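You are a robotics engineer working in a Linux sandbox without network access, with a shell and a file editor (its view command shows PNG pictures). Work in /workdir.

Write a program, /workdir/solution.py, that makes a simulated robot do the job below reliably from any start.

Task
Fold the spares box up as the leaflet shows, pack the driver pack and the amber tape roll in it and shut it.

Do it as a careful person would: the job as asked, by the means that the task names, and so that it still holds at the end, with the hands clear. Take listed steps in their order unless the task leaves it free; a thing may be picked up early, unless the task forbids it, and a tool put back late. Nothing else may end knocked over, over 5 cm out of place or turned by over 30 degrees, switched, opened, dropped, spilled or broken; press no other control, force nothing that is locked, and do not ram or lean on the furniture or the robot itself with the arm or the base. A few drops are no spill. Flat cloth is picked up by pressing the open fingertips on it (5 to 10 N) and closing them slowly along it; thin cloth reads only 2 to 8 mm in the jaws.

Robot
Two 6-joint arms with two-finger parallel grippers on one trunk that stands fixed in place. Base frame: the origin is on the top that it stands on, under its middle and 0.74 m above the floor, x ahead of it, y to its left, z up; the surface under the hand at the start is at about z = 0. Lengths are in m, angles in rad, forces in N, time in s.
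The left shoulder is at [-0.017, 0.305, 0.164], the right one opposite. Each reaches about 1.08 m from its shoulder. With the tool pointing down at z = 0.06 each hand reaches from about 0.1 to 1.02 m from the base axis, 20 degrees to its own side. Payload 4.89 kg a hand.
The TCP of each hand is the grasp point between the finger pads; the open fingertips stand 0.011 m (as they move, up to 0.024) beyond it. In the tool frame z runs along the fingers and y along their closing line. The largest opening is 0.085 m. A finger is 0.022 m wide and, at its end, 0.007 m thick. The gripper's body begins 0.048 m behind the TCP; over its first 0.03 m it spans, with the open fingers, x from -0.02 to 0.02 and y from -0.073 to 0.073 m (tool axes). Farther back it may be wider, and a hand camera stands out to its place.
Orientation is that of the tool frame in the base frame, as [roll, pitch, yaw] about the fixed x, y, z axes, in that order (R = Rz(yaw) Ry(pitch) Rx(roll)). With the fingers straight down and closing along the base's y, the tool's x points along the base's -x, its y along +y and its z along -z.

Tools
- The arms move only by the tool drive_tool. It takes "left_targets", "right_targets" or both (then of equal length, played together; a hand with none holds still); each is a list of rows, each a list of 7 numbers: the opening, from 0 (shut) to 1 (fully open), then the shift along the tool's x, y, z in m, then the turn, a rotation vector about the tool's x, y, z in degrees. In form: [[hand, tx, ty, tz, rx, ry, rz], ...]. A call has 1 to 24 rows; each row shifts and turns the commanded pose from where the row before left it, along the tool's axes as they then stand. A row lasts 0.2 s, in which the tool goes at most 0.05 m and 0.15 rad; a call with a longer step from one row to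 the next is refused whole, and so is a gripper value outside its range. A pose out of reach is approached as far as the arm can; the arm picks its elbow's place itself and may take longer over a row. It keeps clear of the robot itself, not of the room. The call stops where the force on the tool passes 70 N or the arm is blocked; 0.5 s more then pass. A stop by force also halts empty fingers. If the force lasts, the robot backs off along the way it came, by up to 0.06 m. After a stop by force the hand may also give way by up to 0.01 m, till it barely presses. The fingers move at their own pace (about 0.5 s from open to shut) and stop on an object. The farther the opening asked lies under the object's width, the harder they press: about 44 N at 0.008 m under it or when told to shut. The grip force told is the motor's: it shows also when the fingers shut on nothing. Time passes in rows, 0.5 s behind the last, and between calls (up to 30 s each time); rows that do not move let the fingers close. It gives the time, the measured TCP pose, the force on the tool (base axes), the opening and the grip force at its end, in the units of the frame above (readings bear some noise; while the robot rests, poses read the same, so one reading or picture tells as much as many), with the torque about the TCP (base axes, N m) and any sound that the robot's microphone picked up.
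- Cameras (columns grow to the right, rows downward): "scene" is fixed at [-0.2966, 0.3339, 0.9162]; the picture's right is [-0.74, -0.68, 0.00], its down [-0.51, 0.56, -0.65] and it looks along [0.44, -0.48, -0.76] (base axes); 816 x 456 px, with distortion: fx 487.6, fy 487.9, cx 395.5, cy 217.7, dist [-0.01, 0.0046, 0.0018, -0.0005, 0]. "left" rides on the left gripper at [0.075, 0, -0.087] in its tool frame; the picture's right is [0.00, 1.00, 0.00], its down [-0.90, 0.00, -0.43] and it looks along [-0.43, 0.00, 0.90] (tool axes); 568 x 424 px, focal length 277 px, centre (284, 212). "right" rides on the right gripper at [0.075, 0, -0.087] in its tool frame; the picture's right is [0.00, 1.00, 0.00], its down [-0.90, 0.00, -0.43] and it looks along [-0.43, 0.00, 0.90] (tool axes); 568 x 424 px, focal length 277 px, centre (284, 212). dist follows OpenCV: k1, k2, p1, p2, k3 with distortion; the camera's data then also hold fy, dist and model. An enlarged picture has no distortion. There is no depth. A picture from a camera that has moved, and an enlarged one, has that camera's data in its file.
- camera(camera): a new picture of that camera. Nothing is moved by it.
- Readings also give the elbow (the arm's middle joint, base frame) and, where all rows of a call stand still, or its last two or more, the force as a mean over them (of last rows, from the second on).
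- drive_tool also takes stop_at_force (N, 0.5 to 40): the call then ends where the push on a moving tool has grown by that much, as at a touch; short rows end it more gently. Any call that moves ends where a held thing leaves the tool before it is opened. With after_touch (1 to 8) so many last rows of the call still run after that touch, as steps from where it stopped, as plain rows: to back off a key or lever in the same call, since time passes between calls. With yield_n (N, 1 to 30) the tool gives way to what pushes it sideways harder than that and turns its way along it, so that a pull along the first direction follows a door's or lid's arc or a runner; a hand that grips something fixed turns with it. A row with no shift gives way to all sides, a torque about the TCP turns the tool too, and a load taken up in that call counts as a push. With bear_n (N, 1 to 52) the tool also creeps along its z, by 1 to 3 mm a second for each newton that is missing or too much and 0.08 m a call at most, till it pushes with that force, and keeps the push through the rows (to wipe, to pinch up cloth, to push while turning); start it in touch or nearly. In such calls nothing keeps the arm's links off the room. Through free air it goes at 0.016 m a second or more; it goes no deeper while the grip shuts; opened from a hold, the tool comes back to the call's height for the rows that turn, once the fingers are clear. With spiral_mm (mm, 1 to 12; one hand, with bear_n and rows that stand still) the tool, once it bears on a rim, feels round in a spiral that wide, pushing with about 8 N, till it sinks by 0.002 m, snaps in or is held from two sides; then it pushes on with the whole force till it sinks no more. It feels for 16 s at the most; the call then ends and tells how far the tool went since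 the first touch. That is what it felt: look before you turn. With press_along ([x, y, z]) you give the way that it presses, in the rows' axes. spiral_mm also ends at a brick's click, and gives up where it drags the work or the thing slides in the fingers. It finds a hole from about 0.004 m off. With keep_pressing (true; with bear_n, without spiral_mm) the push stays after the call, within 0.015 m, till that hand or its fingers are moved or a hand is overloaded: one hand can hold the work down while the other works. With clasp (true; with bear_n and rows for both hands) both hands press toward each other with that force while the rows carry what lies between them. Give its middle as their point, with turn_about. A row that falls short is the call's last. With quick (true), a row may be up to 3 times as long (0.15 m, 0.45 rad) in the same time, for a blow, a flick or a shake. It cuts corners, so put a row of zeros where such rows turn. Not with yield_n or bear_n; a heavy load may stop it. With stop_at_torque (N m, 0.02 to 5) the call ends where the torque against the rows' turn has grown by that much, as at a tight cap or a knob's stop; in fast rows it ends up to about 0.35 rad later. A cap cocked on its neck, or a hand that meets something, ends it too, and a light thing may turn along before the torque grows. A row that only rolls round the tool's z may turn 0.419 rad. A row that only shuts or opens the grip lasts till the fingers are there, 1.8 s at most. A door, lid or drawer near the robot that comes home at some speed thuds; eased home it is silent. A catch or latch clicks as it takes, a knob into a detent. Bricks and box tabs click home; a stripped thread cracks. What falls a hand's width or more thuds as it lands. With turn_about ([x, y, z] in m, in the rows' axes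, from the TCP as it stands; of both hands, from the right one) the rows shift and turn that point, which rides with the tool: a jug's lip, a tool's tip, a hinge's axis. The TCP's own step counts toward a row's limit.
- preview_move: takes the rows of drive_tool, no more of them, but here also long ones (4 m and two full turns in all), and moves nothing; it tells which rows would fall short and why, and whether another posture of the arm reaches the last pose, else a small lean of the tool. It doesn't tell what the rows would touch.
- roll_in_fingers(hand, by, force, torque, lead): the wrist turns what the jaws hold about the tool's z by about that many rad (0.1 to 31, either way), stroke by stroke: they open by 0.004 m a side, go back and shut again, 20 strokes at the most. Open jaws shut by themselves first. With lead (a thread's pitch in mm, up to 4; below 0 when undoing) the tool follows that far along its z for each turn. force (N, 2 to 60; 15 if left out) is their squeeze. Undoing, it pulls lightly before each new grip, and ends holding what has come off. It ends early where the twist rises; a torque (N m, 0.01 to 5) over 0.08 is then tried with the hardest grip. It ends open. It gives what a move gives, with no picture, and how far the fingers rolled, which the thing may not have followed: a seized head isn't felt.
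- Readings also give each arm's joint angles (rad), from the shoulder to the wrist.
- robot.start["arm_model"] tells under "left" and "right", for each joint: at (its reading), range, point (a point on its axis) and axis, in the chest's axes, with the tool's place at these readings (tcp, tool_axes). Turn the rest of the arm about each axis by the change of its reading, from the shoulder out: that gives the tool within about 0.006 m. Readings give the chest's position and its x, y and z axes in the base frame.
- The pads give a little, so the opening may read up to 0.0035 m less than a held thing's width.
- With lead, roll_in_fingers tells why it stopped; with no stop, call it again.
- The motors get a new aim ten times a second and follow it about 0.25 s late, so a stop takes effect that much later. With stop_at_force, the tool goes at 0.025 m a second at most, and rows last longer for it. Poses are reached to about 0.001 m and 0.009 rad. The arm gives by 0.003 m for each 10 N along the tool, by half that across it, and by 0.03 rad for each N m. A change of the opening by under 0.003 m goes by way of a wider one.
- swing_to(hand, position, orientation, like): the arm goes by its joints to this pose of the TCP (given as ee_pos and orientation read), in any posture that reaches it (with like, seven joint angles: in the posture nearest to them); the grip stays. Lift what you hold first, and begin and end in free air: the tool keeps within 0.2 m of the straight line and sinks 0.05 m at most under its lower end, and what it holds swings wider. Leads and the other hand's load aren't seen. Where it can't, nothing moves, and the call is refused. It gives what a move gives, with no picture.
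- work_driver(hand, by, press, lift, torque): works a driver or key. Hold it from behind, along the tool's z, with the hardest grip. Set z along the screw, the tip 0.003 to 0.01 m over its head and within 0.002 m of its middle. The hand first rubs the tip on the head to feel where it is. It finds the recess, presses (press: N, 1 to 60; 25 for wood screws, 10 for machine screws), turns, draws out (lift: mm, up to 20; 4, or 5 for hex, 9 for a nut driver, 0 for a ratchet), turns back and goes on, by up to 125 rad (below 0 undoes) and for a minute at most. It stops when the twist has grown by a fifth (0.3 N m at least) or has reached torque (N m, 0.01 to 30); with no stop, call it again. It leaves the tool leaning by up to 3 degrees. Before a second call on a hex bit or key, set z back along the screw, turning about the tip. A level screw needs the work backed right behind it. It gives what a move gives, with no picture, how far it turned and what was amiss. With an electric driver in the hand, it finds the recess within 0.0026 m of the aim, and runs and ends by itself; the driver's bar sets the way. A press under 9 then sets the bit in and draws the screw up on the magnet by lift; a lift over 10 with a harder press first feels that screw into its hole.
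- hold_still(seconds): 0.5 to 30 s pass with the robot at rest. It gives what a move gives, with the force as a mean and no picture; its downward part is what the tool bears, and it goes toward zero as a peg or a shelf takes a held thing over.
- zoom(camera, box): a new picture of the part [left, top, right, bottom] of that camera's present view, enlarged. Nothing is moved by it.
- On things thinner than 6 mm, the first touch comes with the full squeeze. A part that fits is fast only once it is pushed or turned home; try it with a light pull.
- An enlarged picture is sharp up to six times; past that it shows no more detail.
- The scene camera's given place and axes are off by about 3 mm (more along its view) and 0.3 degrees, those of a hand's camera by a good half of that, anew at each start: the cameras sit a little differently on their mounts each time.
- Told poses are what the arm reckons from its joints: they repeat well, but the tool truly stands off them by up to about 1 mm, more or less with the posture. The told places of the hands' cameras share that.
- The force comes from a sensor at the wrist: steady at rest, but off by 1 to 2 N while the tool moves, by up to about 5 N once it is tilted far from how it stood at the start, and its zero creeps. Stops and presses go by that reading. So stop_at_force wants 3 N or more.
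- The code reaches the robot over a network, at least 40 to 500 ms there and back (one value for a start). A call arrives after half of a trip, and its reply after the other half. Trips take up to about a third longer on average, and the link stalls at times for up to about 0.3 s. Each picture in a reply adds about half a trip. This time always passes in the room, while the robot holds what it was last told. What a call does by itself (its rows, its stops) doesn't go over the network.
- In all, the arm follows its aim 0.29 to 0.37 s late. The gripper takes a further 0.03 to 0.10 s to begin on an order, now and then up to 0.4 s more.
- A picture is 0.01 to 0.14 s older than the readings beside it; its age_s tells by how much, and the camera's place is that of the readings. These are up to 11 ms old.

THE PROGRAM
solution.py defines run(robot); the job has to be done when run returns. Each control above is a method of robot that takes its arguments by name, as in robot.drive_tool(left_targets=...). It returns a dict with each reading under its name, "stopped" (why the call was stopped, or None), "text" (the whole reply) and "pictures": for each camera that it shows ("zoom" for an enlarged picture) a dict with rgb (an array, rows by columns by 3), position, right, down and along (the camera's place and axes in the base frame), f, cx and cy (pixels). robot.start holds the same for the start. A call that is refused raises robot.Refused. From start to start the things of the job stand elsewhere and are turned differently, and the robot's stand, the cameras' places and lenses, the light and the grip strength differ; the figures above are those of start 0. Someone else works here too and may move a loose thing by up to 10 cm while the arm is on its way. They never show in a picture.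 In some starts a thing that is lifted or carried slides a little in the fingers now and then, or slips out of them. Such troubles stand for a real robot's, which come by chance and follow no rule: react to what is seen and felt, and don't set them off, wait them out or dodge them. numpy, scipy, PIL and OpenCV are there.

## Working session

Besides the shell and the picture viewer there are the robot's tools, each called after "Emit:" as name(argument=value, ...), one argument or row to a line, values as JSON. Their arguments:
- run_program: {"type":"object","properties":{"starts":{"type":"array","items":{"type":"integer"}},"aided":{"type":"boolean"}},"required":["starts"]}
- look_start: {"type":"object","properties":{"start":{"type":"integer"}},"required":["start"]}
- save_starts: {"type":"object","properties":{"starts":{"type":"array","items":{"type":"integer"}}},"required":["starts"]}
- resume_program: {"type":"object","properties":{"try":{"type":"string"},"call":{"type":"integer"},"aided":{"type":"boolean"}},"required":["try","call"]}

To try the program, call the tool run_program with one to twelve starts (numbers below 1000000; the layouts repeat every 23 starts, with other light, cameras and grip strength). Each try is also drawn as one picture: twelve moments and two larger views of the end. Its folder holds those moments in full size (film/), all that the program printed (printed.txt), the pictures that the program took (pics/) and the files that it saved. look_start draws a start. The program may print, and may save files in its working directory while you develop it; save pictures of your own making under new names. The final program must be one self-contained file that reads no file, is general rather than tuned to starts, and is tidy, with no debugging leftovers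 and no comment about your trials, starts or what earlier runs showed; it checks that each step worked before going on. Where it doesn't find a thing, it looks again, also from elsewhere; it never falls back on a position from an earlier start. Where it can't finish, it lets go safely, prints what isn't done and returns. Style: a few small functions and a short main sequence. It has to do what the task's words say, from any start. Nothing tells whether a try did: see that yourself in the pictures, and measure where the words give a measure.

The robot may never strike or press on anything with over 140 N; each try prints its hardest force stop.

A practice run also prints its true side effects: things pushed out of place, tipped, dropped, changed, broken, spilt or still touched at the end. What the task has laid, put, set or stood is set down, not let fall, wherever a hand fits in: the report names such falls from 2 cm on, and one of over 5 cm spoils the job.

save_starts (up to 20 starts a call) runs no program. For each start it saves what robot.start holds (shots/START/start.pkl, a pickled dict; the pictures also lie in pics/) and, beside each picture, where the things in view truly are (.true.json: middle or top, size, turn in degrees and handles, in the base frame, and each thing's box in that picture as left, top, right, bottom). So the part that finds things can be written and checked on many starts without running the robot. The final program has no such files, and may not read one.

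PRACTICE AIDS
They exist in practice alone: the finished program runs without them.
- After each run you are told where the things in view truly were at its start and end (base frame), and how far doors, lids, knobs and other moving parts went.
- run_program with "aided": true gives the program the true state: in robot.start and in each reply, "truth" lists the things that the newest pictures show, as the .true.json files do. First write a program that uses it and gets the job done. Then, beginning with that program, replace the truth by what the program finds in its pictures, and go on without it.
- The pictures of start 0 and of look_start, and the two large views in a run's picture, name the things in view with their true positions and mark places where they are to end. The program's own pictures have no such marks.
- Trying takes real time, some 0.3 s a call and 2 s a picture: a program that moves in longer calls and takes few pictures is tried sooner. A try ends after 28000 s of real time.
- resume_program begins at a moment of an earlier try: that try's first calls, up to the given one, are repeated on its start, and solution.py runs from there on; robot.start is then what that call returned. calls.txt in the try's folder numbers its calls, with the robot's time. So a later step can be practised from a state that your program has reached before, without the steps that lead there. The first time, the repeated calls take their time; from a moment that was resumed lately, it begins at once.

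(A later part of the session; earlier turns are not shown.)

```bash
cd /workdir && wc -l src/*.py dev/*.py && cat src/a_geom.py src/b_box.py
```

```text
  142 src/a_geom.py
   67 src/b_box.py
  223 src/c_motion.py
   20 src/d_vision.py
  212 src/e_strokes.py
  233 src/f_plan.py
   84 src/g_job.py
   11 dev/data.py
   51 dev/dbg.py
   47 dev/fake.py
   29 dev/lay.py
   20 dev/m.py
    8 dev/s1.py
   34 dev/simplan.py
   44 dev/stub.py
    4 dev/t1.py
    5 dev/t2.py
    8 dev/zz.py
 1242 total
"""Fold the spares box, pack the driver pack and the amber tape roll in it, and shut it."""
import itertools

import cv2
import numpy as np
from scipy import ndimage, optimize
from scipy.spatial.distance import cdist
from scipy.spatial.transform import Rotation

HANDS = ("left", "right")
X, Y, Z = np.eye(3)


class Failed(Exception):
    """A step could not be done."""


# ---------------------------------------------------------------- geometry

def turn(axis, degrees):
    return Rotation.from_rotvec(np.radians(degrees) * np.asarray(axis, float)).as_matrix()


def heading(degrees):
    return np.array([np.cos(np.radians(degrees)), np.sin(np.radians(degrees)), 0.0])


def down(yaw, lean=0.0, toward=0.0):
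    """Tool axes: fingers down, camera on the side `yaw`, wrist leaning by `lean` to `toward`."""
    return turn(heading(toward + 90), lean) @ turn(Z, yaw) @ np.diag([1.0, -1.0, -1.0])


def place(pose, points):
    """Base-frame places of points given in the frame pose = (x, y, yaw) on the table."""
    return np.asarray(points, float) @ turn(Z, pose[2]).T + [pose[0], pose[1], 0.0]


def local(pose, points):
    return (np.asarray(points, float) - [pose[0], pose[1], 0.0]) @ turn(Z, pose[2])


def wrap(degrees):
    return (degrees + 180.0) % 360.0 - 180.0


def other(hand):
    return HANDS[hand == "left"]


# ---------------------------------------------------------------- the arms

ARM_FOOT = np.array([0.06, -0.42, 0.164])       # right arm; the left one is its mirror image
UPPER, FORE, SIDESTEP, WRIST, TOOL = 0.425, 0.392, 0.134, 0.1, 0.242
JOINT_LOW = np.array([-2.93, -1.62, 0.25, -1.11, 0.25, -3.0])
JOINT_HIGH = np.array([2.93, 1.92, 2.80, 4.72, 2.89, 3.0])
MIRROR = {"left": np.array([1.0, -1.0, 1.0]), "right": np.ones(3)}
FULL_OPEN, FINGER_WIDE, FINGER_THICK = 0.085, 0.022, 0.007


def tip_depth(gap):
    """How far the fingertips stand beyond the TCP at this opening."""
    return np.interp(gap, [0, 0.013, 0.026, 0.038, 0.051, 0.064, 0.075, 0.085],
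                     [0.0233, 0.0237, 0.0233, 0.0222, 0.0203, 0.0174, 0.0141, 0.0104])


def joints_for(hand, p, R):
    """Elbow-up joint angles for (arrays of) tool poses; NaN where there are none."""
    m = MIRROR[hand]
    tx, tz = R[..., 0] * m, R[..., 2] * m
    w = p * m - TOOL * tz - ARM_FOOT
    with np.errstate(invalid="ignore"):
        pan = np.arctan2(w[..., 1], w[..., 0]) - np.arcsin(SIDESTEP / np.hypot(w[..., 0], w[..., 1]))
        out = np.stack([np.cos(pan), np.sin(pan), 0 * pan], -1)
        side = np.cross(Z, out)
        link = np.cross(tz, side)
        link /= np.linalg.norm(link, axis=-1, keepdims=True)
        w = w - WRIST * link
        far, high = (w * out).sum(-1), w[..., 2]
        elbow = np.arccos((far ** 2 + high ** 2 - UPPER ** 2 - FORE ** 2) / (2 * UPPER * FORE))
        lift = np.arctan2(far, high) - np.arctan2(FORE * np.sin(elbow), UPPER + FORE * np.cos(elbow))
        pitch = lift + elbow + np.arctan2(link[..., 2], (link * out).sum(-1))
        roll = np.arctan2((np.cross(tx, link) * tz).sum(-1), -(tx * link).sum(-1))
        q = np.stack([pan, lift, elbow, pitch, np.arccos((tz * side).sum(-1)), roll], -1)
        return np.where(((q > JOINT_LOW) & (q < JOINT_HIGH)).all(-1, keepdims=True), q, np.nan)


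def skeleton(hand, q):
    """Shoulder, elbow, wrist, sideways axis, wrist link, TCP and tool axes at joint angles q."""
    pan, lift, elbow, pitch, bend, roll = (q[..., i, None] for i in range(6))
    out = np.cos(pan) * X + np.sin(pan) * Y
    side = np.cross(Z, out)
    knee = ARM_FOOT + UPPER * (np.sin(lift) * out + np.cos(lift) * Z)
    wrist = knee + FORE * (np.sin(lift + elbow) * out + np.cos(lift + elbow) * Z)
    link = np.cos(pitch - lift - elbow) * out + np.sin(pitch - lift - elbow) * Z
    tz = np.cos(bend) * side + np.sin(bend) * np.cross(side, link)
    tx = -np.cos(roll) * link - np.sin(roll) * np.cross(tz, link)
    tcp = wrist + SIDESTEP * side + WRIST * link + TOOL * tz
    m = MIRROR[hand]
    axes = np.stack([tx * m, np.cross(tz * m, tx * m), tz * m], -1)
    return (ARM_FOOT + 0 * knee) * m, knee * m, wrist * m, side * m, link * m, tcp * m, axes


def chain(a, b, radius, count):
    """Spheres (x, y, z, radius) from a to b."""
    share = np.linspace(0, 1, count)[:, None]
    centres = np.asarray(a)[..., None, :] * (1 - share) + np.asarray(b)[..., None, :] * share
    return np.concatenate([centres, np.full_like(centres[..., :1], radius)], -1)


def gripper_spheres(gap):
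    """The gripper with its camera, in the tool frame."""
    half, tip = gap / 2, tip_depth(gap)
    spheres = [[0, 0, -0.072, 0.028], [0.083, 0, -0.099, 0.023], [0.055, 0, -0.115, 0.012],
               [-0.038, 0, -0.1, 0.027]]
    for s in (-1, 1):
        spheres += [[0, s * (half + 0.004), tip - 0.01, 0.012], [0, s * (half + 0.006), tip - 0.028, 0.012],
                    [0, s * (half + 0.018), tip - 0.052, 0.018], [0, s * (0.034 + half * 0.6), tip - 0.072, 0.02],
                    [0, s * (0.046 + half * 0.25), tip - 0.092, 0.021]]
    return np.array(spheres)


def arm_spheres(hand, q, gap):
    foot, knee, wrist, side, link, tcp, axes = skeleton(hand, q)
    hub, tz, grip = wrist + SIDESTEP * side, axes[..., 2], gripper_spheres(gap)
    centres = tcp[..., None, :] + grip[:, :3] @ np.swapaxes(axes, -1, -2)
    return np.concatenate([
        chain(foot - 0.13 * Z, foot + 0.01 * Z, 0.074, 3),
        chain(foot + 0.08 * side, foot + 0.15 * side, 0.068, 2),
        chain(foot + 0.138 * side, knee + 0.138 * side, 0.055, 10)[..., 1:-1, :],
        chain(knee + 0.15 * side, knee + 0.015 * side, 0.066, 3),
        chain(knee + 0.007 * side, wrist + 0.007 * side, 0.045, 10)[..., 1:-1, :],
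        chain(wrist - 0.01 * side, hub, 0.045, 4),
        chain(hub - 0.02 * link, hub + 0.06 * link, 0.045, 3),
        chain(tcp - 0.26 * tz, tcp - 0.12 * tz, 0.043, 6),
        np.concatenate([centres, np.broadcast_to(grip[:, 3:], centres[..., :1].shape)], -1)], -2)


TRUNK_LINKS, HAND_LINKS = slice(0, 13), slice(26, None)
MAST = np.concatenate([chain([-0.01, 0, 0.025], [-0.01, 0, 0.03], 0.048, 1),
                       chain([0.028, 0, 0.072], [-0.06, 0, 0.072], 0.034, 4),
                       chain([-0.02, 0, 0.1], [-0.14, 0, 0.8], 0.024, 26)])
FEET = np.concatenate([MAST] + [chain(ARM_FOOT * m - 0.15 * Z, ARM_FOOT * m, 0.078, 5) for m in MIRROR.values()])


# ---------------------------------------------------------------- the blank
# Its frame: origin under the middle of the floor panel, y toward the lid. Outlines are in mm.

CARD = 0.003


def both_halves(half):
    return half + [(-x, y) for x, y in reversed(half)]


def cut_blank():
    """name -> (parent, a point of the crease, the way from it into the panel, outline)."""
    panels = {
        "floor": (None, (0, 0), Y, both_halves([(86.3, -81.7), (86.3, 81.7)])),
        "front": ("floor", (0, -81.7), -Y, both_halves([(87.8, -132.6), (87.8, -81.7)])),
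        "rim": ("front", (0, -132.6), -Y, both_halves([(84, -139.4), (84, -132.6)])),
        "inner": ("rim", (0, -139.4), -Y, both_halves(
            [(30, -187.5), (32, -190.5), (63, -190.5), (65, -187.5), (81, -187.5), (84, -139.4)])),
        "back": ("floor", (0, 81.7), Y, both_halves([(86.3, 81.7), (86.3, 132.6)])),
        "lid": ("back", (0, 132.6), Y, both_halves([(82.2, 132.6), (82.2, 285.6)])),
        "flap": ("lid", (0, 285.6), Y, both_halves([(76.5, 285.6), (64.7, 327.6)]))}
    for s, mark in ((-1, "-"), (1, "+")):
        wing = [(82.2, 138.2), (91, 140), (100, 146), (110, 157), (118, 171), (124, 186), (124, 262), (82.2, 278.5)]
        side = [(86.3, -78.8), (137.2, -78.8), (137.2, 78.8), (86.3, 78.8)]
        ear = [(89.3, 78.8), (135.3, 78.8), (135.3, 117), (125, 137), (89.3, 137)]
        panels["wing" + mark] = ("lid", (s * 82.2, 222), s * X, [(s * x, y) for x, y in wing])
        panels["side" + mark] = ("floor", (s * 86.3, 0), s * X, [(s * x, y) for x, y in side])
        for e, end in ((-1, "front ear"), (1, "back ear")):
            panels[end + mark] = ("side" + mark, (s * 112, e * 78.3), e * Y, [(s * x, e * y) for x, y in ear])
    lay = lambda mm: np.c_[np.reshape(mm, (-1, 2)) / 1000, np.full(np.size(mm) // 2, CARD / 2)]
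    return {name: (parent, lay(crease)[0], way, lay(outline)) for name, (parent, crease, way, outline) in panels.items()}


PANELS = cut_blank()


def panel_frame(name, folds):
    """Turn and shift that take a panel from the flat blank to where the folds (degrees) put it."""
    parent, crease, way, _ = PANELS[name]
    if parent is None:
        return np.eye(3), np.zeros(3)
    R, t = panel_frame(parent, folds)
    if not folds.get(name):
        return R, t
    bend = turn(np.cross(way, Z), folds[name])
    return R @ bend, t + R @ (crease - bend @ crease)


def folded(name, folds, points=None):
    R, t = panel_frame(name, folds)
    return (PANELS[name][3] if points is None else points) @ R.T + t


def panel_points(name, spacing):
    outline = PANELS[name][3]
    low, high = outline.min(0), outline.max(0)
    xs, ys = (np.linspace(low[i], high[i], 2 + int((high[i] - low[i]) / spacing)) for i in (0, 1))
    return np.array([[x, y, CARD / 2] for x in xs for y in ys])


def box_spheres(pose, folds, spacing=0.018, over=0.012):
    """The card that stands higher than `over`, as small spheres."""
    points = np.concatenate([folded(name, folds, panel_points(name, spacing)) for name in PANELS])
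    points = place(pose, points[points[:, 2] > over])
    return np.c_[points, np.full(len(points), 0.002)]
```

```bash
cd /workdir && cat src/c_motion.py src/d_vision.py
```

```text
# ---------------------------------------------------------------- clearance

LEAFLET_HALF, LEAFLET_TOP = 0.21, np.array([0.147, 0.265])     # from the middle of its lower edge
LEAFLET_DEEP, CLUTTER_TOP, FARTHEST_AHEAD = 0.195, 0.13, 0.73
CELL = 0.005
MAP = np.stack(np.meshgrid(np.arange(-0.4, 0.8, CELL), np.arange(-0.9, 0.9, CELL), 0.0, indexing="ij"), -1)[:, :, 0]


def gaps(spheres, obstacles):
    """Least distance to the obstacles for each set (last but one axis) of spheres."""
    if not len(obstacles) or not spheres.size:
        return np.full(spheres.shape[:-2], 1.0)
    flat = spheres.reshape(-1, 4)
    apart = (cdist(flat[:, :3], obstacles[:, :3]) - obstacles[:, 3]).min(1) - flat[:, 3]
    return apart.reshape(spheres.shape[:-1]).min(-1)


def leaflet_gaps(spheres, leaflet):
    if leaflet is None:
        return np.full(spheres.shape[:-2], 1.0)
    x, y, z = np.moveaxis(local(leaflet, spheres[..., :3]), -1, 0)
    up = np.clip((y * LEAFLET_TOP[0] + z * LEAFLET_TOP[1]) / (LEAFLET_TOP @ LEAFLET_TOP), 0, 1)
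    face = np.hypot(y - up * LEAFLET_TOP[0], z - up * LEAFLET_TOP[1])
    prop = np.hypot(np.maximum(y - LEAFLET_DEEP, 0), np.maximum(z - LEAFLET_TOP[1], 0))
    across = np.where(y * LEAFLET_TOP[1] > np.minimum(z, LEAFLET_TOP[1]) * LEAFLET_TOP[0], prop, face)
    return (np.hypot(across, np.maximum(abs(x) - LEAFLET_HALF, 0)) - spheres[..., 3]).min(-1)


def on_map(chart, points):
    """The chart's values under the points."""
    cell = np.clip(np.rint((points[..., :2] - MAP[0, 0, :2]) / CELL).astype(int), 0, np.array(chart.shape) - 1)
    return chart[cell[..., 0], cell[..., 1]]


class Room:
    """What stands round the job. Till it has been seen, the arms keep to the robot's own width."""

    def __init__(self):
        self.leaflet, self.walls = None, (-0.54, 0.54)
        self.to_edge = self.to_clutter = np.ones(MAP.shape[:2])

    def gaps(self, spheres):
        x, y, z, radius = np.moveaxis(spheres, -1, 0)
        clutter = np.hypot(on_map(self.to_clutter, spheres), np.maximum(z - CLUTTER_TOP, 0))
        walls = np.minimum.reduce([y - self.walls[0], self.walls[1] - y, FARTHEST_AHEAD - x]) + 0.01
        return np.minimum((np.minimum(clutter, walls) - radius).min(-1), leaflet_gaps(spheres, self.leaflet))

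    def arm_gaps(self, spheres):
        """Clearance of an arm from the room, the table, the mast and its own trunk."""
        hand, trunk = spheres[..., HAND_LINKS, None, :], spheres[..., None, TRUNK_LINKS, :]
        own = (np.linalg.norm(hand[..., :3] - trunk[..., :3], axis=-1) - hand[..., 3] - trunk[..., 3]).min((-1, -2))
        moving = spheres[..., 5:, :]
        table = (moving[..., :-10, 2] - moving[..., :-10, 3]).min(-1)
        return np.minimum.reduce([own, table, gaps(moving, MAST), self.gaps(moving)])


def hand_spheres(poses):
    """Spheres of the gripper alone at each of these poses."""
    grips = [gripper_spheres(gap) for _, _, gap in poses]
    return np.array([np.c_[p + grip[:, :3] @ R.T, grip[:, 3]] for (p, R, _), grip in zip(poses, grips)])


def shifted(pose, by, gap=None):
    return pose[0] + by, pose[1], pose[2] if gap is None else gap


# ---------------------------------------------------------------- motion

ASIDE = {hand: (np.array([0.38, -0.3, 0.42]) * MIRROR[hand], down(180), 0.0) for hand in HANDS}


class Rig:
    """The robot, its commanded poses (position, axes, opening) and what is known to be around it."""

    def __init__(self, robot):
        self.robot, self.reading = robot, robot.start
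        self.aim = {hand: (*self.measured(hand), min(self.opening(hand), FULL_OPEN)) for hand in HANDS}
        self.box = self.holder = None
        self.room, self.folds, self.items, self.clicks = Room(), {}, {}, 0
        self.random = np.random.default_rng(0)

    def measured(self, hand):
        turned = Rotation.from_euler("xyz", self.reading[hand + "_orientation"])
        return np.array(self.reading[hand + "_ee_pos"]), turned.as_matrix()

    def opening(self, hand):
        return self.reading[hand + "_opening"]

    def force(self, hand):
        return np.array(self.reading[hand + "_contact_force"])

    def joints(self, hand):
        return np.delete(self.reading[hand + "_joint angles"], 2)

    def spheres(self, hand):
        return arm_spheres(hand, self.joints(hand), self.aim[hand][2])

    def drive(self, hand, path, step=0.045, swing=0.14):
        """Takes the hand through the poses, at most `step` metres and `swing` rad a row."""
        todo = fine_steps([self.aim[hand]] + list(path), step, swing)
        for _ in range(len(todo) + 5):
            now = todo[:24]
            rows = [row_between(a, b) for a, b in zip([self.aim[hand]] + now, now)]
            self.reading = self.robot.drive_tool(**{hand + "_targets": rows})
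            stop, mate_aim = self.reading["stopped"], self.aim[other(hand)]
            self.clicks += self.reading["text"].count("click")
            if not stop and "out of reach" not in self.reading["text"]:
                self.aim[hand], todo = now[-1], todo[24:]
                if not todo:
                    return
                continue
            for each in HANDS if stop else [hand]:
                self.aim[each] = (*self.measured(each), self.aim[each][2])
            if not stop or "left the tool" not in stop:
                break
            # Card that bends between the fingers counts as lost too; the callers check their grip.
            if self.holder == other(hand):
                self.drive(other(hand), [mate_aim], 0.005)
            reached = np.argmin([np.linalg.norm(p - self.aim[hand][0]) for p, _, _ in now])
            todo = fine_steps([self.aim[hand]] + todo[reached:], step, swing)
        raise Failed(f"the {hand} arm was held up ({stop or 'out of reach'})")

    def wait(self, seconds):
        self.reading = self.robot.hold_still(seconds=seconds)

    def obstacles(self):
        things = [[[*pose[:2], 0.0, 0.045]] for pose in self.items.values()]
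        return np.concatenate([np.zeros((0, 4)), *things] + ([box_spheres(self.box, self.folds)] if self.box is not None else []))

    def route(self, hand, goal):
        """Joint angles along a clear way to the goal, or None."""
        start, end = joints_for(hand, *self.aim[hand][:2]), joints_for(hand, *goal[:2])
        start = self.joints(hand) if np.isnan(start).any() else start
        if np.isnan(end).any():
            return None
        things, mate = self.obstacles(), self.spheres(other(hand))

        def clearance(q):
            spheres = arm_spheres(hand, q, goal[2])
            low = spheres[..., -10:, 2].min(-1) - 0.02
            return np.minimum.reduce([self.room.arm_gaps(spheres), gaps(spheres, mate),
                                      gaps(spheres[..., 20:, :], things), low])

        at_ends = clearance(np.array([start, end]))
        for stops in self.detours(hand, goal, start, end) if gaps(arm_spheres(hand, end, goal[2]), mate) > 0.008 else []:
            corners = np.array([start, *stops, end])
            if np.isnan(corners).any():
                continue
            q = np.concatenate([np.linspace(a, b, 2 + int(abs(b - a).max() / 0.05))[1:] for a, b in zip(corners, corners[1:])])
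            need = np.minimum.reduce([np.full(len(q), 0.025)] + [
                gap - 0.003 + 0.03 * abs(q - edge).max(1) for gap, edge in zip(at_ends, (start, end))])
            if (clearance(q[::5]) >= need[::5]).all() and (clearance(q) >= need).all():
                return q
        return None

    def detours(self, hand, goal, start, end):
        yield []
        over = lambda pose, z: joints_for(hand, np.r_[pose[0][:2], max(z, pose[0][2])], pose[1])
        for z in (0.13, 0.18, 0.25, 0.33):
            yield [over(self.aim[hand], z), over(goal, z)]
        for spread in np.linspace(0.1, 0.7, 200):
            z = self.random.uniform(0.1, 0.35)
            a, b = over(self.aim[hand], z), over(goal, z)
            a, b = np.where(np.isnan(a), start, a), np.where(np.isnan(b), end, b)
            middle = (a + b) / 2 + spread * self.random.normal(size=6) * [1, 0.7, 0.7, 0, 0, 0]
            middle[3] = middle[1] + middle[2]
            middle = np.clip(middle, JOINT_LOW, JOINT_HIGH)
            yield [a, np.r_[middle[:5], a[5]], np.r_[middle[:5], b[5]], b]

    def travel(self, hand, goal):
        """Goes to the goal through free air; tells whether there was a way."""
        if np.linalg.norm(self.aim[hand][0] - goal[0]) + np.linalg.norm(angle_between(self.aim[hand], goal)) < 1e-4:
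            return True
        q = self.route(hand, goal)
        if q is None:
            return False
        tcp, axes = skeleton(hand, q)[5:]
        self.drive(hand, thinned([self.aim[hand]] + [(p, R, goal[2]) for p, R in zip(tcp, axes)]))
        if np.linalg.norm(self.measured(hand)[0] - goal[0]) > 0.0025:
            self.aim[hand] = (*self.measured(hand), goal[2])
            self.drive(hand, [goal])
        return True

    def gather(self, goals):
        """Takes the hands to these poses one after the other; a hand without one, or in the way, steps aside."""
        goals = {**ASIDE, **goals}
        for blocker in (None, *HANDS):
            if blocker:
                self.travel(blocker, shifted(ASIDE[blocker], 0, self.aim[blocker][2]))
            first = other(blocker or "right")
            if [self.travel(hand, goals[hand]) for hand in (first, other(first), first)][1:] == [True, True]:
                return
        raise Failed("the arms have no clear way")


def angle_between(a, b):
    return Rotation.from_matrix(a[1].T @ b[1]).as_rotvec()


def row_between(a, b):
    row = [np.clip(b[2] / FULL_OPEN, 0, 1), *a[1].T @ (b[0] - a[0]), *np.degrees(angle_between(a, b))]
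    return [float(value) for value in row]


def fine_steps(path, step, swing):
    steps = []
    for a, b in zip(path, path[1:]):
        spin = angle_between(a, b)
        count = int(np.ceil(max(np.linalg.norm(b[0] - a[0]) / step, np.linalg.norm(spin) / swing, 1)))
        for share in np.arange(1, count + 1) / count:
            steps.append((a[0] + share * (b[0] - a[0]), a[1] @ Rotation.from_rotvec(share * spin).as_matrix(), b[2]))
    return steps


def thinned(path):
    """Leaves out the poses that one row can skip."""
    kept = [path[0]]
    for pose, following in zip(path[1:], path[2:]):
        if np.linalg.norm(following[0] - kept[-1][0]) > 0.045 or np.linalg.norm(angle_between(kept[-1], following)) > 0.14:
            kept.append(pose)
    return kept[1:] + [path[-1]]


# ---------------------------------------------------------------- pictures

CAMERA_PLACE = np.array([0.075, 0, -0.087])
CAMERA_AXES = np.array([[0, 1, 0], [-0.903, 0, -0.43], [-0.43, 0, 0.903]])


def behind_fingers(u, v, gap):
    """Whether a hand's own fingers may cover the ray with these slopes to the right and down."""
    return v > 0.05 + 0.7 * np.maximum(abs(u) - 0.1 - 5 * gap, 0)


def screened(eye, points, spheres):
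    """Which points the spheres hide from the eye."""
    rays, centres = points - eye, spheres[:, :3] - eye
    length = np.linalg.norm(rays, axis=-1, keepdims=True)
    ahead = rays / length @ centres.T
    nearest = np.clip(ahead, 0, length)
    return ((centres ** 2).sum(1) - 2 * nearest * ahead + nearest ** 2 < spheres[:, 3] ** 2).any(-1)
```

```bash
cd /workdir && cat src/e_strokes.py
```

```text
# ---------------------------------------------------------------- strokes
# A stroke is a list of legs (poses in the blank's frame, metres a row); a leg without poses is a
# pause in seconds. Each function lists the ways to do its job, for the planner to choose from.

HOVER, WALL_TOP, FRONT_FACE = 0.085, 0.0539, -0.0832


def touch_pose(point, R, push, gap=0.0):
    """The pose that puts the fingertips' foremost corner or edge along `push` at the point."""
    ahead = R.T @ push
    ahead = np.where(abs(ahead) > 0.05, np.sign(ahead), 0)
    corner = [ahead[0] * FINGER_WIDE / 2, ahead[1] * (gap / 2 + FINGER_THICK), tip_depth(gap)]
    return np.asarray(point) - R @ corner, R, gap


def tip_pose(point, R, gap=0.0):
    """The pose that has the point between the fingertips."""
    return np.asarray(point) - tip_depth(gap) * R[:, 2], R, gap


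def above(pose, height=HOVER):
    return shifted(pose, max(height + tip_depth(pose[2]) - pose[0][2], 0) * Z)


def arc(crease, way, radius, degrees):
    return crease + radius * (np.cos(np.radians(degrees)) * way + np.sin(np.radians(degrees)) * Z)


def sprung(degrees):
    """About where a crease comes to rest after it was folded this far."""
    return max(0.6 * (degrees - 15), 0)


def press_stroke(pose, depth=0.01):
    """Stands the shut fingers on the card and bears on it; the last two legs let go."""
    near, clear = shifted(pose, 0.01 * Z), shifted(pose, 0.01 * Z - 0.08 * pose[1][:, 2])
    return [([clear, near], 0.04), ([shifted(pose, -depth * Z)], 0.004), ([near], 0.004), ([clear], 0.04)]


def hold_strokes(spots, *shapes):
    """Ways to hold the blank down at one of these spots, clear of the panels in these shapes."""
    raised = np.concatenate([box_spheres((0, 0, 0), folds, 0.009) for folds in shapes])
    leans = [(0, 0)] + [(22, toward) for toward in range(0, 360, 45)]
    for (x, y), (lean, toward), yaw in itertools.product(spots, leans, range(0, 360, 90)):
        stroke = press_stroke(touch_pose([x, y, CARD], down(toward + yaw, lean, toward), -Z))
        if gaps(hand_spheres(fine_steps(stroke[0][0][:1] + stroke[1][0], 0.02, 1)[:-1]), raised).min() > 0.005:
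            yield stroke


def pry_legs(crease, way, length, R, upto):
    """Pushes on a flat panel's edge and takes it up by friction, so that it stays off the table."""
    at = lambda point: touch_pose(point - 0.003 * Z, R, -way)
    outside = at(crease + (length + 0.006) * way)
    rise = [at(arc(crease, way, length - 0.007, a)) for a in np.linspace(0, upto, 7)]
    return [([above(outside), shifted(outside, 0.008 * Z)], 0.04), ([outside, rise[0], rise[0]] + rise, 0.004),
            ([at(crease + (length + 0.006) * way + 0.8 * length * Z)], 0.012)]


def carry_legs(crease, way, length, R, upto):
    """Gets under the edge of a panel that stands off the table and takes it over to `upto`."""
    def at(a):
        face = CARD / 2 * (np.sin(np.radians(a)) * way - np.cos(np.radians(a)) * Z)
        tip = arc(crease, way, length - 0.002, a) - 0.01 * Z if a < 90 else arc(crease, way, length - 0.012, a)
        return touch_pose(np.maximum(tip + face, [-1, -1, 0.003]), R, -way)

    outside = touch_pose(crease + (length + 0.006) * way + 0.0015 * Z, R, -way)
    over = [at(a) for a in np.linspace(np.degrees(0.012 / length), upto, 2 + int(upto / 13))]
    back = [shifted(at(a), 0.004 * way) for a in np.linspace(upto - 20, sprung(upto) - 8, 4)]
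    return [([outside], 0.03), (over + over[-1:], 0.01), (back + [above(shifted(back[-1], 0.008 * way))], 0.03)]


def fold_strokes(name, folds, upto, pause):
    """Ways to overbend a side wall, a wing or the flap."""
    _, crease, way, outline = PANELS[name]
    length = ((outline - crease) @ way).max()
    for along, flip in itertools.product((-0.02, 0.02), (0, 180)):
        R, at = down(np.degrees(np.arctan2(way[1], way[0])) + flip), crease + along * abs(np.cross(way, Z))
        catch, over, back = carry_legs(at, way, length, R, upto)
        begin = pry_legs(at, way, length, R, 55) if folds.get(name, 0) < 15 else [([above(catch[0][0])], 0.04)]
        yield begin + [catch, over, ([], pause), back]


def ear_strokes(name, folds, upto, pause):
    """Ways to overbend an ear round the end of its side wall, and to set that upright again."""
    _, crease, way, _ = PANELS[name]
    corners = np.array([[x * 0.011, y * 0.012, z] for x in (-1, 1) for y in (-1, 1) for z in (-0.006, -0.022)])
    for yaw in range(0, 360, 45):
        R, path = down(yaw), []
        for a in [-18, *np.linspace(5, upto, 12), upto - 35, sprung(upto) + 10, sprung(upto) - 20]:
            frame, shift = panel_frame(name, {**folds, name: a})
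            outward = -frame[:, 2]
            spot = frame @ (crease + 0.036 * way) + shift
            depth = CARD / 2 - (corners @ R.T @ outward).min()
            level = outward * [1, 1, 0]
            path.append(tip_pose(spot + depth * level / (level @ level), R))
        inward = -np.sign(crease[0]) * X
        beside, square = (touch_pose(0.8 * crease * Y + 0.04 * Z - out * inward, R, inward) for out in (0.115, 0.0875))
        yield [([above(path[0]), path[0]], 0.04), (path[1:-3], 0.016), ([], pause),
               (path[-3:] + [above(path[-1]), above(beside), beside], 0.04), ([square, square], 0.012), ([beside, above(beside)], 0.04)]


def on_inner(front, rim, inner, radius, yaw, lean=0, gap=0.0):
    """The pose with the inward finger on the inner wall's back, this far from its crease.
    With gap None the other finger is at the front wall."""
    frame, shift = panel_frame("inner", {"front": front, "rim": rim, "inner": inner})
    tilt = turn(X, lean)
    profile = np.array([[0, 0, 0], [0, FINGER_THICK, 0], [0, 0.0125, 0.007]]) @ tilt.T
    pad = frame @ (PANELS["inner"][1] - radius * Y - CARD / 2 * Z) + shift - profile[np.argmax(profile @ frame[:, 2])]
    gap = (pad[1] - FRONT_FACE + 0.002) / tilt[1, 1] if gap is None else gap
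    return tip_pose(pad - gap / 2 * tilt[:, 1], down(yaw, lean, -90), gap)


def hook_strokes():
    """Ways to raise the front wall, straddle the lower of its two top creases and kink that one."""
    crease, length = PANELS["front"][1], 0.1058
    for yaw in (0, 180):
        def astride(front, lean, gap, past=0.01):
            R = down(yaw, lean, 90)
            return tip_pose(folded("rim", {"front": front}, PANELS["rim"][1]) + past * R[:, 2], R, gap)

        over = [astride(30, -25, 0.06, -0.075), astride(25, -25, 0.06, -0.03), astride(65, -20, 0.04, -0.02),
                astride(68, -20, 0.025)]
        kink = [astride(front, lean, 0.011) for front, lean in [(68, -20), (60, -5), (50, 10)]]
        bend = [astride(front, lean, 0.011, -0.015) for front, lean in [(45, 10), (25, 20), (12, 32)]]
        back = [astride(20, -5, 0.03, past) for past in (-0.015, -0.075)]
        yield (pry_legs(crease, -Y, length, down(yaw), 48) + carry_legs(crease, -Y, length, down(yaw), 85)
               + [(over, 0.02), (kink, 0.008), (bend, 0.01), ([], 8), (back, 0.02)])


def tuck_strokes():
    """Ways to roll the inner wall over, pinch it to the front wall and press its tabs home."""
    for yaw in (0, 180):
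        R = down(yaw)
        jaw = lambda gap, z=0.006: tip_pose([0, FRONT_FACE + gap / 2, z], R, gap)
        raise_up = [on_inner(*at, 0.036, yaw, 30, 0.055) for at in [(5, 40, 0), (25, 50, 3), (45, 55, 5), (65, 58, 5), (85, 62, 5)]]
        roll = [on_inner(90, rim, inner, 0.033, yaw, lean, None) for rim, inner, lean in
                [(80, 6, 30), (90, 10, 30), (92, 25, 30), (92, 40, 26), (90, 55, 18), (90, 65, 8)]]
        shut, loose = shifted(jaw(0.01), 0, 0.0), shifted(jaw(0.01), 0, 0.03)
        rim = tip_pose([0, -0.076, WALL_TOP], R)
        yield [([shifted(raise_up[0], 0.05 * Z)] + raise_up, 0.012), *[([p], 0.008) for p in roll],
               ([jaw(gap) for gap in np.linspace(0.026, 0.01, 4)] + [shut, shut], 0.005),
               ([loose, loose, above(loose, 0.07), above(shut, 0.07)], 0.03),
               ([shifted(rim, 0.004 * Z), shifted(rim, -0.014 * Z), shifted(rim, -0.014 * Z)], 0.004),
               ([shifted(rim, 0.004 * Z)], 0.004), ([above(rim)], 0.04)]


def loosen_strokes():
    """Ways to lift the lid by a wing, so that the back wall's crease gives before the lid's."""
    for side, yaw, lean in itertools.product((1, -1), (90, 270), (0, 20)):
        def at(back, gap):
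            frame, shift = panel_frame("back", {"back": back})
            p, R, _ = tip_pose([side * 0.0818, 0.225, 0.02], down(yaw, lean, 90))
            return frame @ p + shift, frame @ R, gap
        yield [([above(at(0, 0.028)), at(0, 0.028)], 0.04), ([at(a, 0.0) for a in (0, *range(0, 43, 6))], 0.03),
               ([at(42, 0.028), shifted(at(42, 0.028), 0.04 * Z)], 0.03)]


def lid_strokes():
    """Ways for the hand at the back to raise the back wall and push the lid down, in stages."""
    R = down(90, 25, 90)
    behind = lambda y, z, lean: touch_pose([0, y, z], down(90, lean, 90), -Y)

    def push(*angles):
        frames = [panel_frame("lid", {"back": 89, "lid": a}) for a in angles]
        return [touch_pose(frame @ (PANELS["lid"][1] + (0.07 if a < 62 else 0.05) * Y - CARD / 2 * Z) + shift, R,
                           -Y if a < 62 else Y - Z) for a, (frame, shift) in zip(angles, frames)]

    for lean in (0, -15):
        rise = [behind(*at) for at in [(0.315, 0.04, lean), (0.285, 0.04, lean), (0.26, 0.08, lean), (0.24, 0.105, lean / 2),
                                       (0.2, 0.135, 0), (0.15, 0.15, 5), (0.115, 0.13, 25), (0.0835, 0.122, 25)]]
        yield [([above(rise[0], 0.13), rise[0]], 0.04), (rise, 0.016), (push(10, 20, 30, 40, 50, 57), 0.01),
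               (push(65), 0.005), (push(73, 83), 0.004), (push(89), 0.004), (push(65, 30), 0.02)]


def guide_strokes():
    """Ways for the hand at the front to hold the tray, and then to steer the flap in."""
    R, upright = down(-90, 22, -90), down(-90, 8, -90)
    hold = press_stroke(shifted(tip_pose([0, FRONT_FACE, WALL_TOP], R), 0.004 * R[:, 0]), 0.009)
    guide = lambda *spots: [touch_pose([0, y, z], upright, Y) for y, z in spots]
    yield hold[:3] + [(guide((-0.11, 0.085)), 0.012),
                      (guide((-0.088, 0.085), (-0.078, 0.078), (-0.069, 0.07), (-0.069, 0.06)), 0.005),
                      (guide((-0.09, 0.062), (-0.11, 0.11)), 0.012)]


def home_strokes():
    """Ways to press the lid flush with the walls."""
    for yaw in range(0, 360, 90):
        yield press_stroke(tip_pose([0, -0.05, WALL_TOP], down(yaw)), 0.001)


def handle_strokes(folds):
    """Ways to pinch an upright wall, to slide the box by it."""
    walls = [([side * 0.0863, y, 0.025], 90) for side, name in ((-1, "side-"), (1, "side+"))
             if 70 < folds.get(name, 0) < 110 for y in (-0.04, 0.04)]
    if folds.get("inner", 0) > 80:
        walls.append(([0, -0.0783, 0.025], 0))
    for (spot, yaw), flip, lean in itertools.product(walls, (0, 180), (0, 25, -25)):
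        shut = tip_pose(spot, down(yaw + flip, lean, yaw))
        loose = shifted(shut, 0, 0.04)
        if lean * spot[1] <= 0:
            yield [([above(loose), loose], 0.04), ([shut, shifted(shut, 0.001 * Z)], 0.01), ([shut, loose, above(loose)], 0.04)]


def grip_strokes(width, lean):
    """Ways to take a low thing across its y axis; the last leg lets go again."""
    for yaw, sign in itertools.product((0, 180), (1, -1)):
        firm = tip_pose([0, 0, 0.004 + FINGER_WIDE / 2 * np.sin(np.radians(lean))], down(yaw, sign * lean, yaw), width)
        wide, shut, loose = (shifted(firm, 0, gap) for gap in (width + 0.03, 0.0, width + 0.012))
        yield [([above(wide, 0.11), shifted(wide, 0.02 * Z), wide], 0.03), ([shut, shut, above(shut, 0.1)], 0.02),
               ([loose, loose, above(loose, 0.11)], 0.03)]
```

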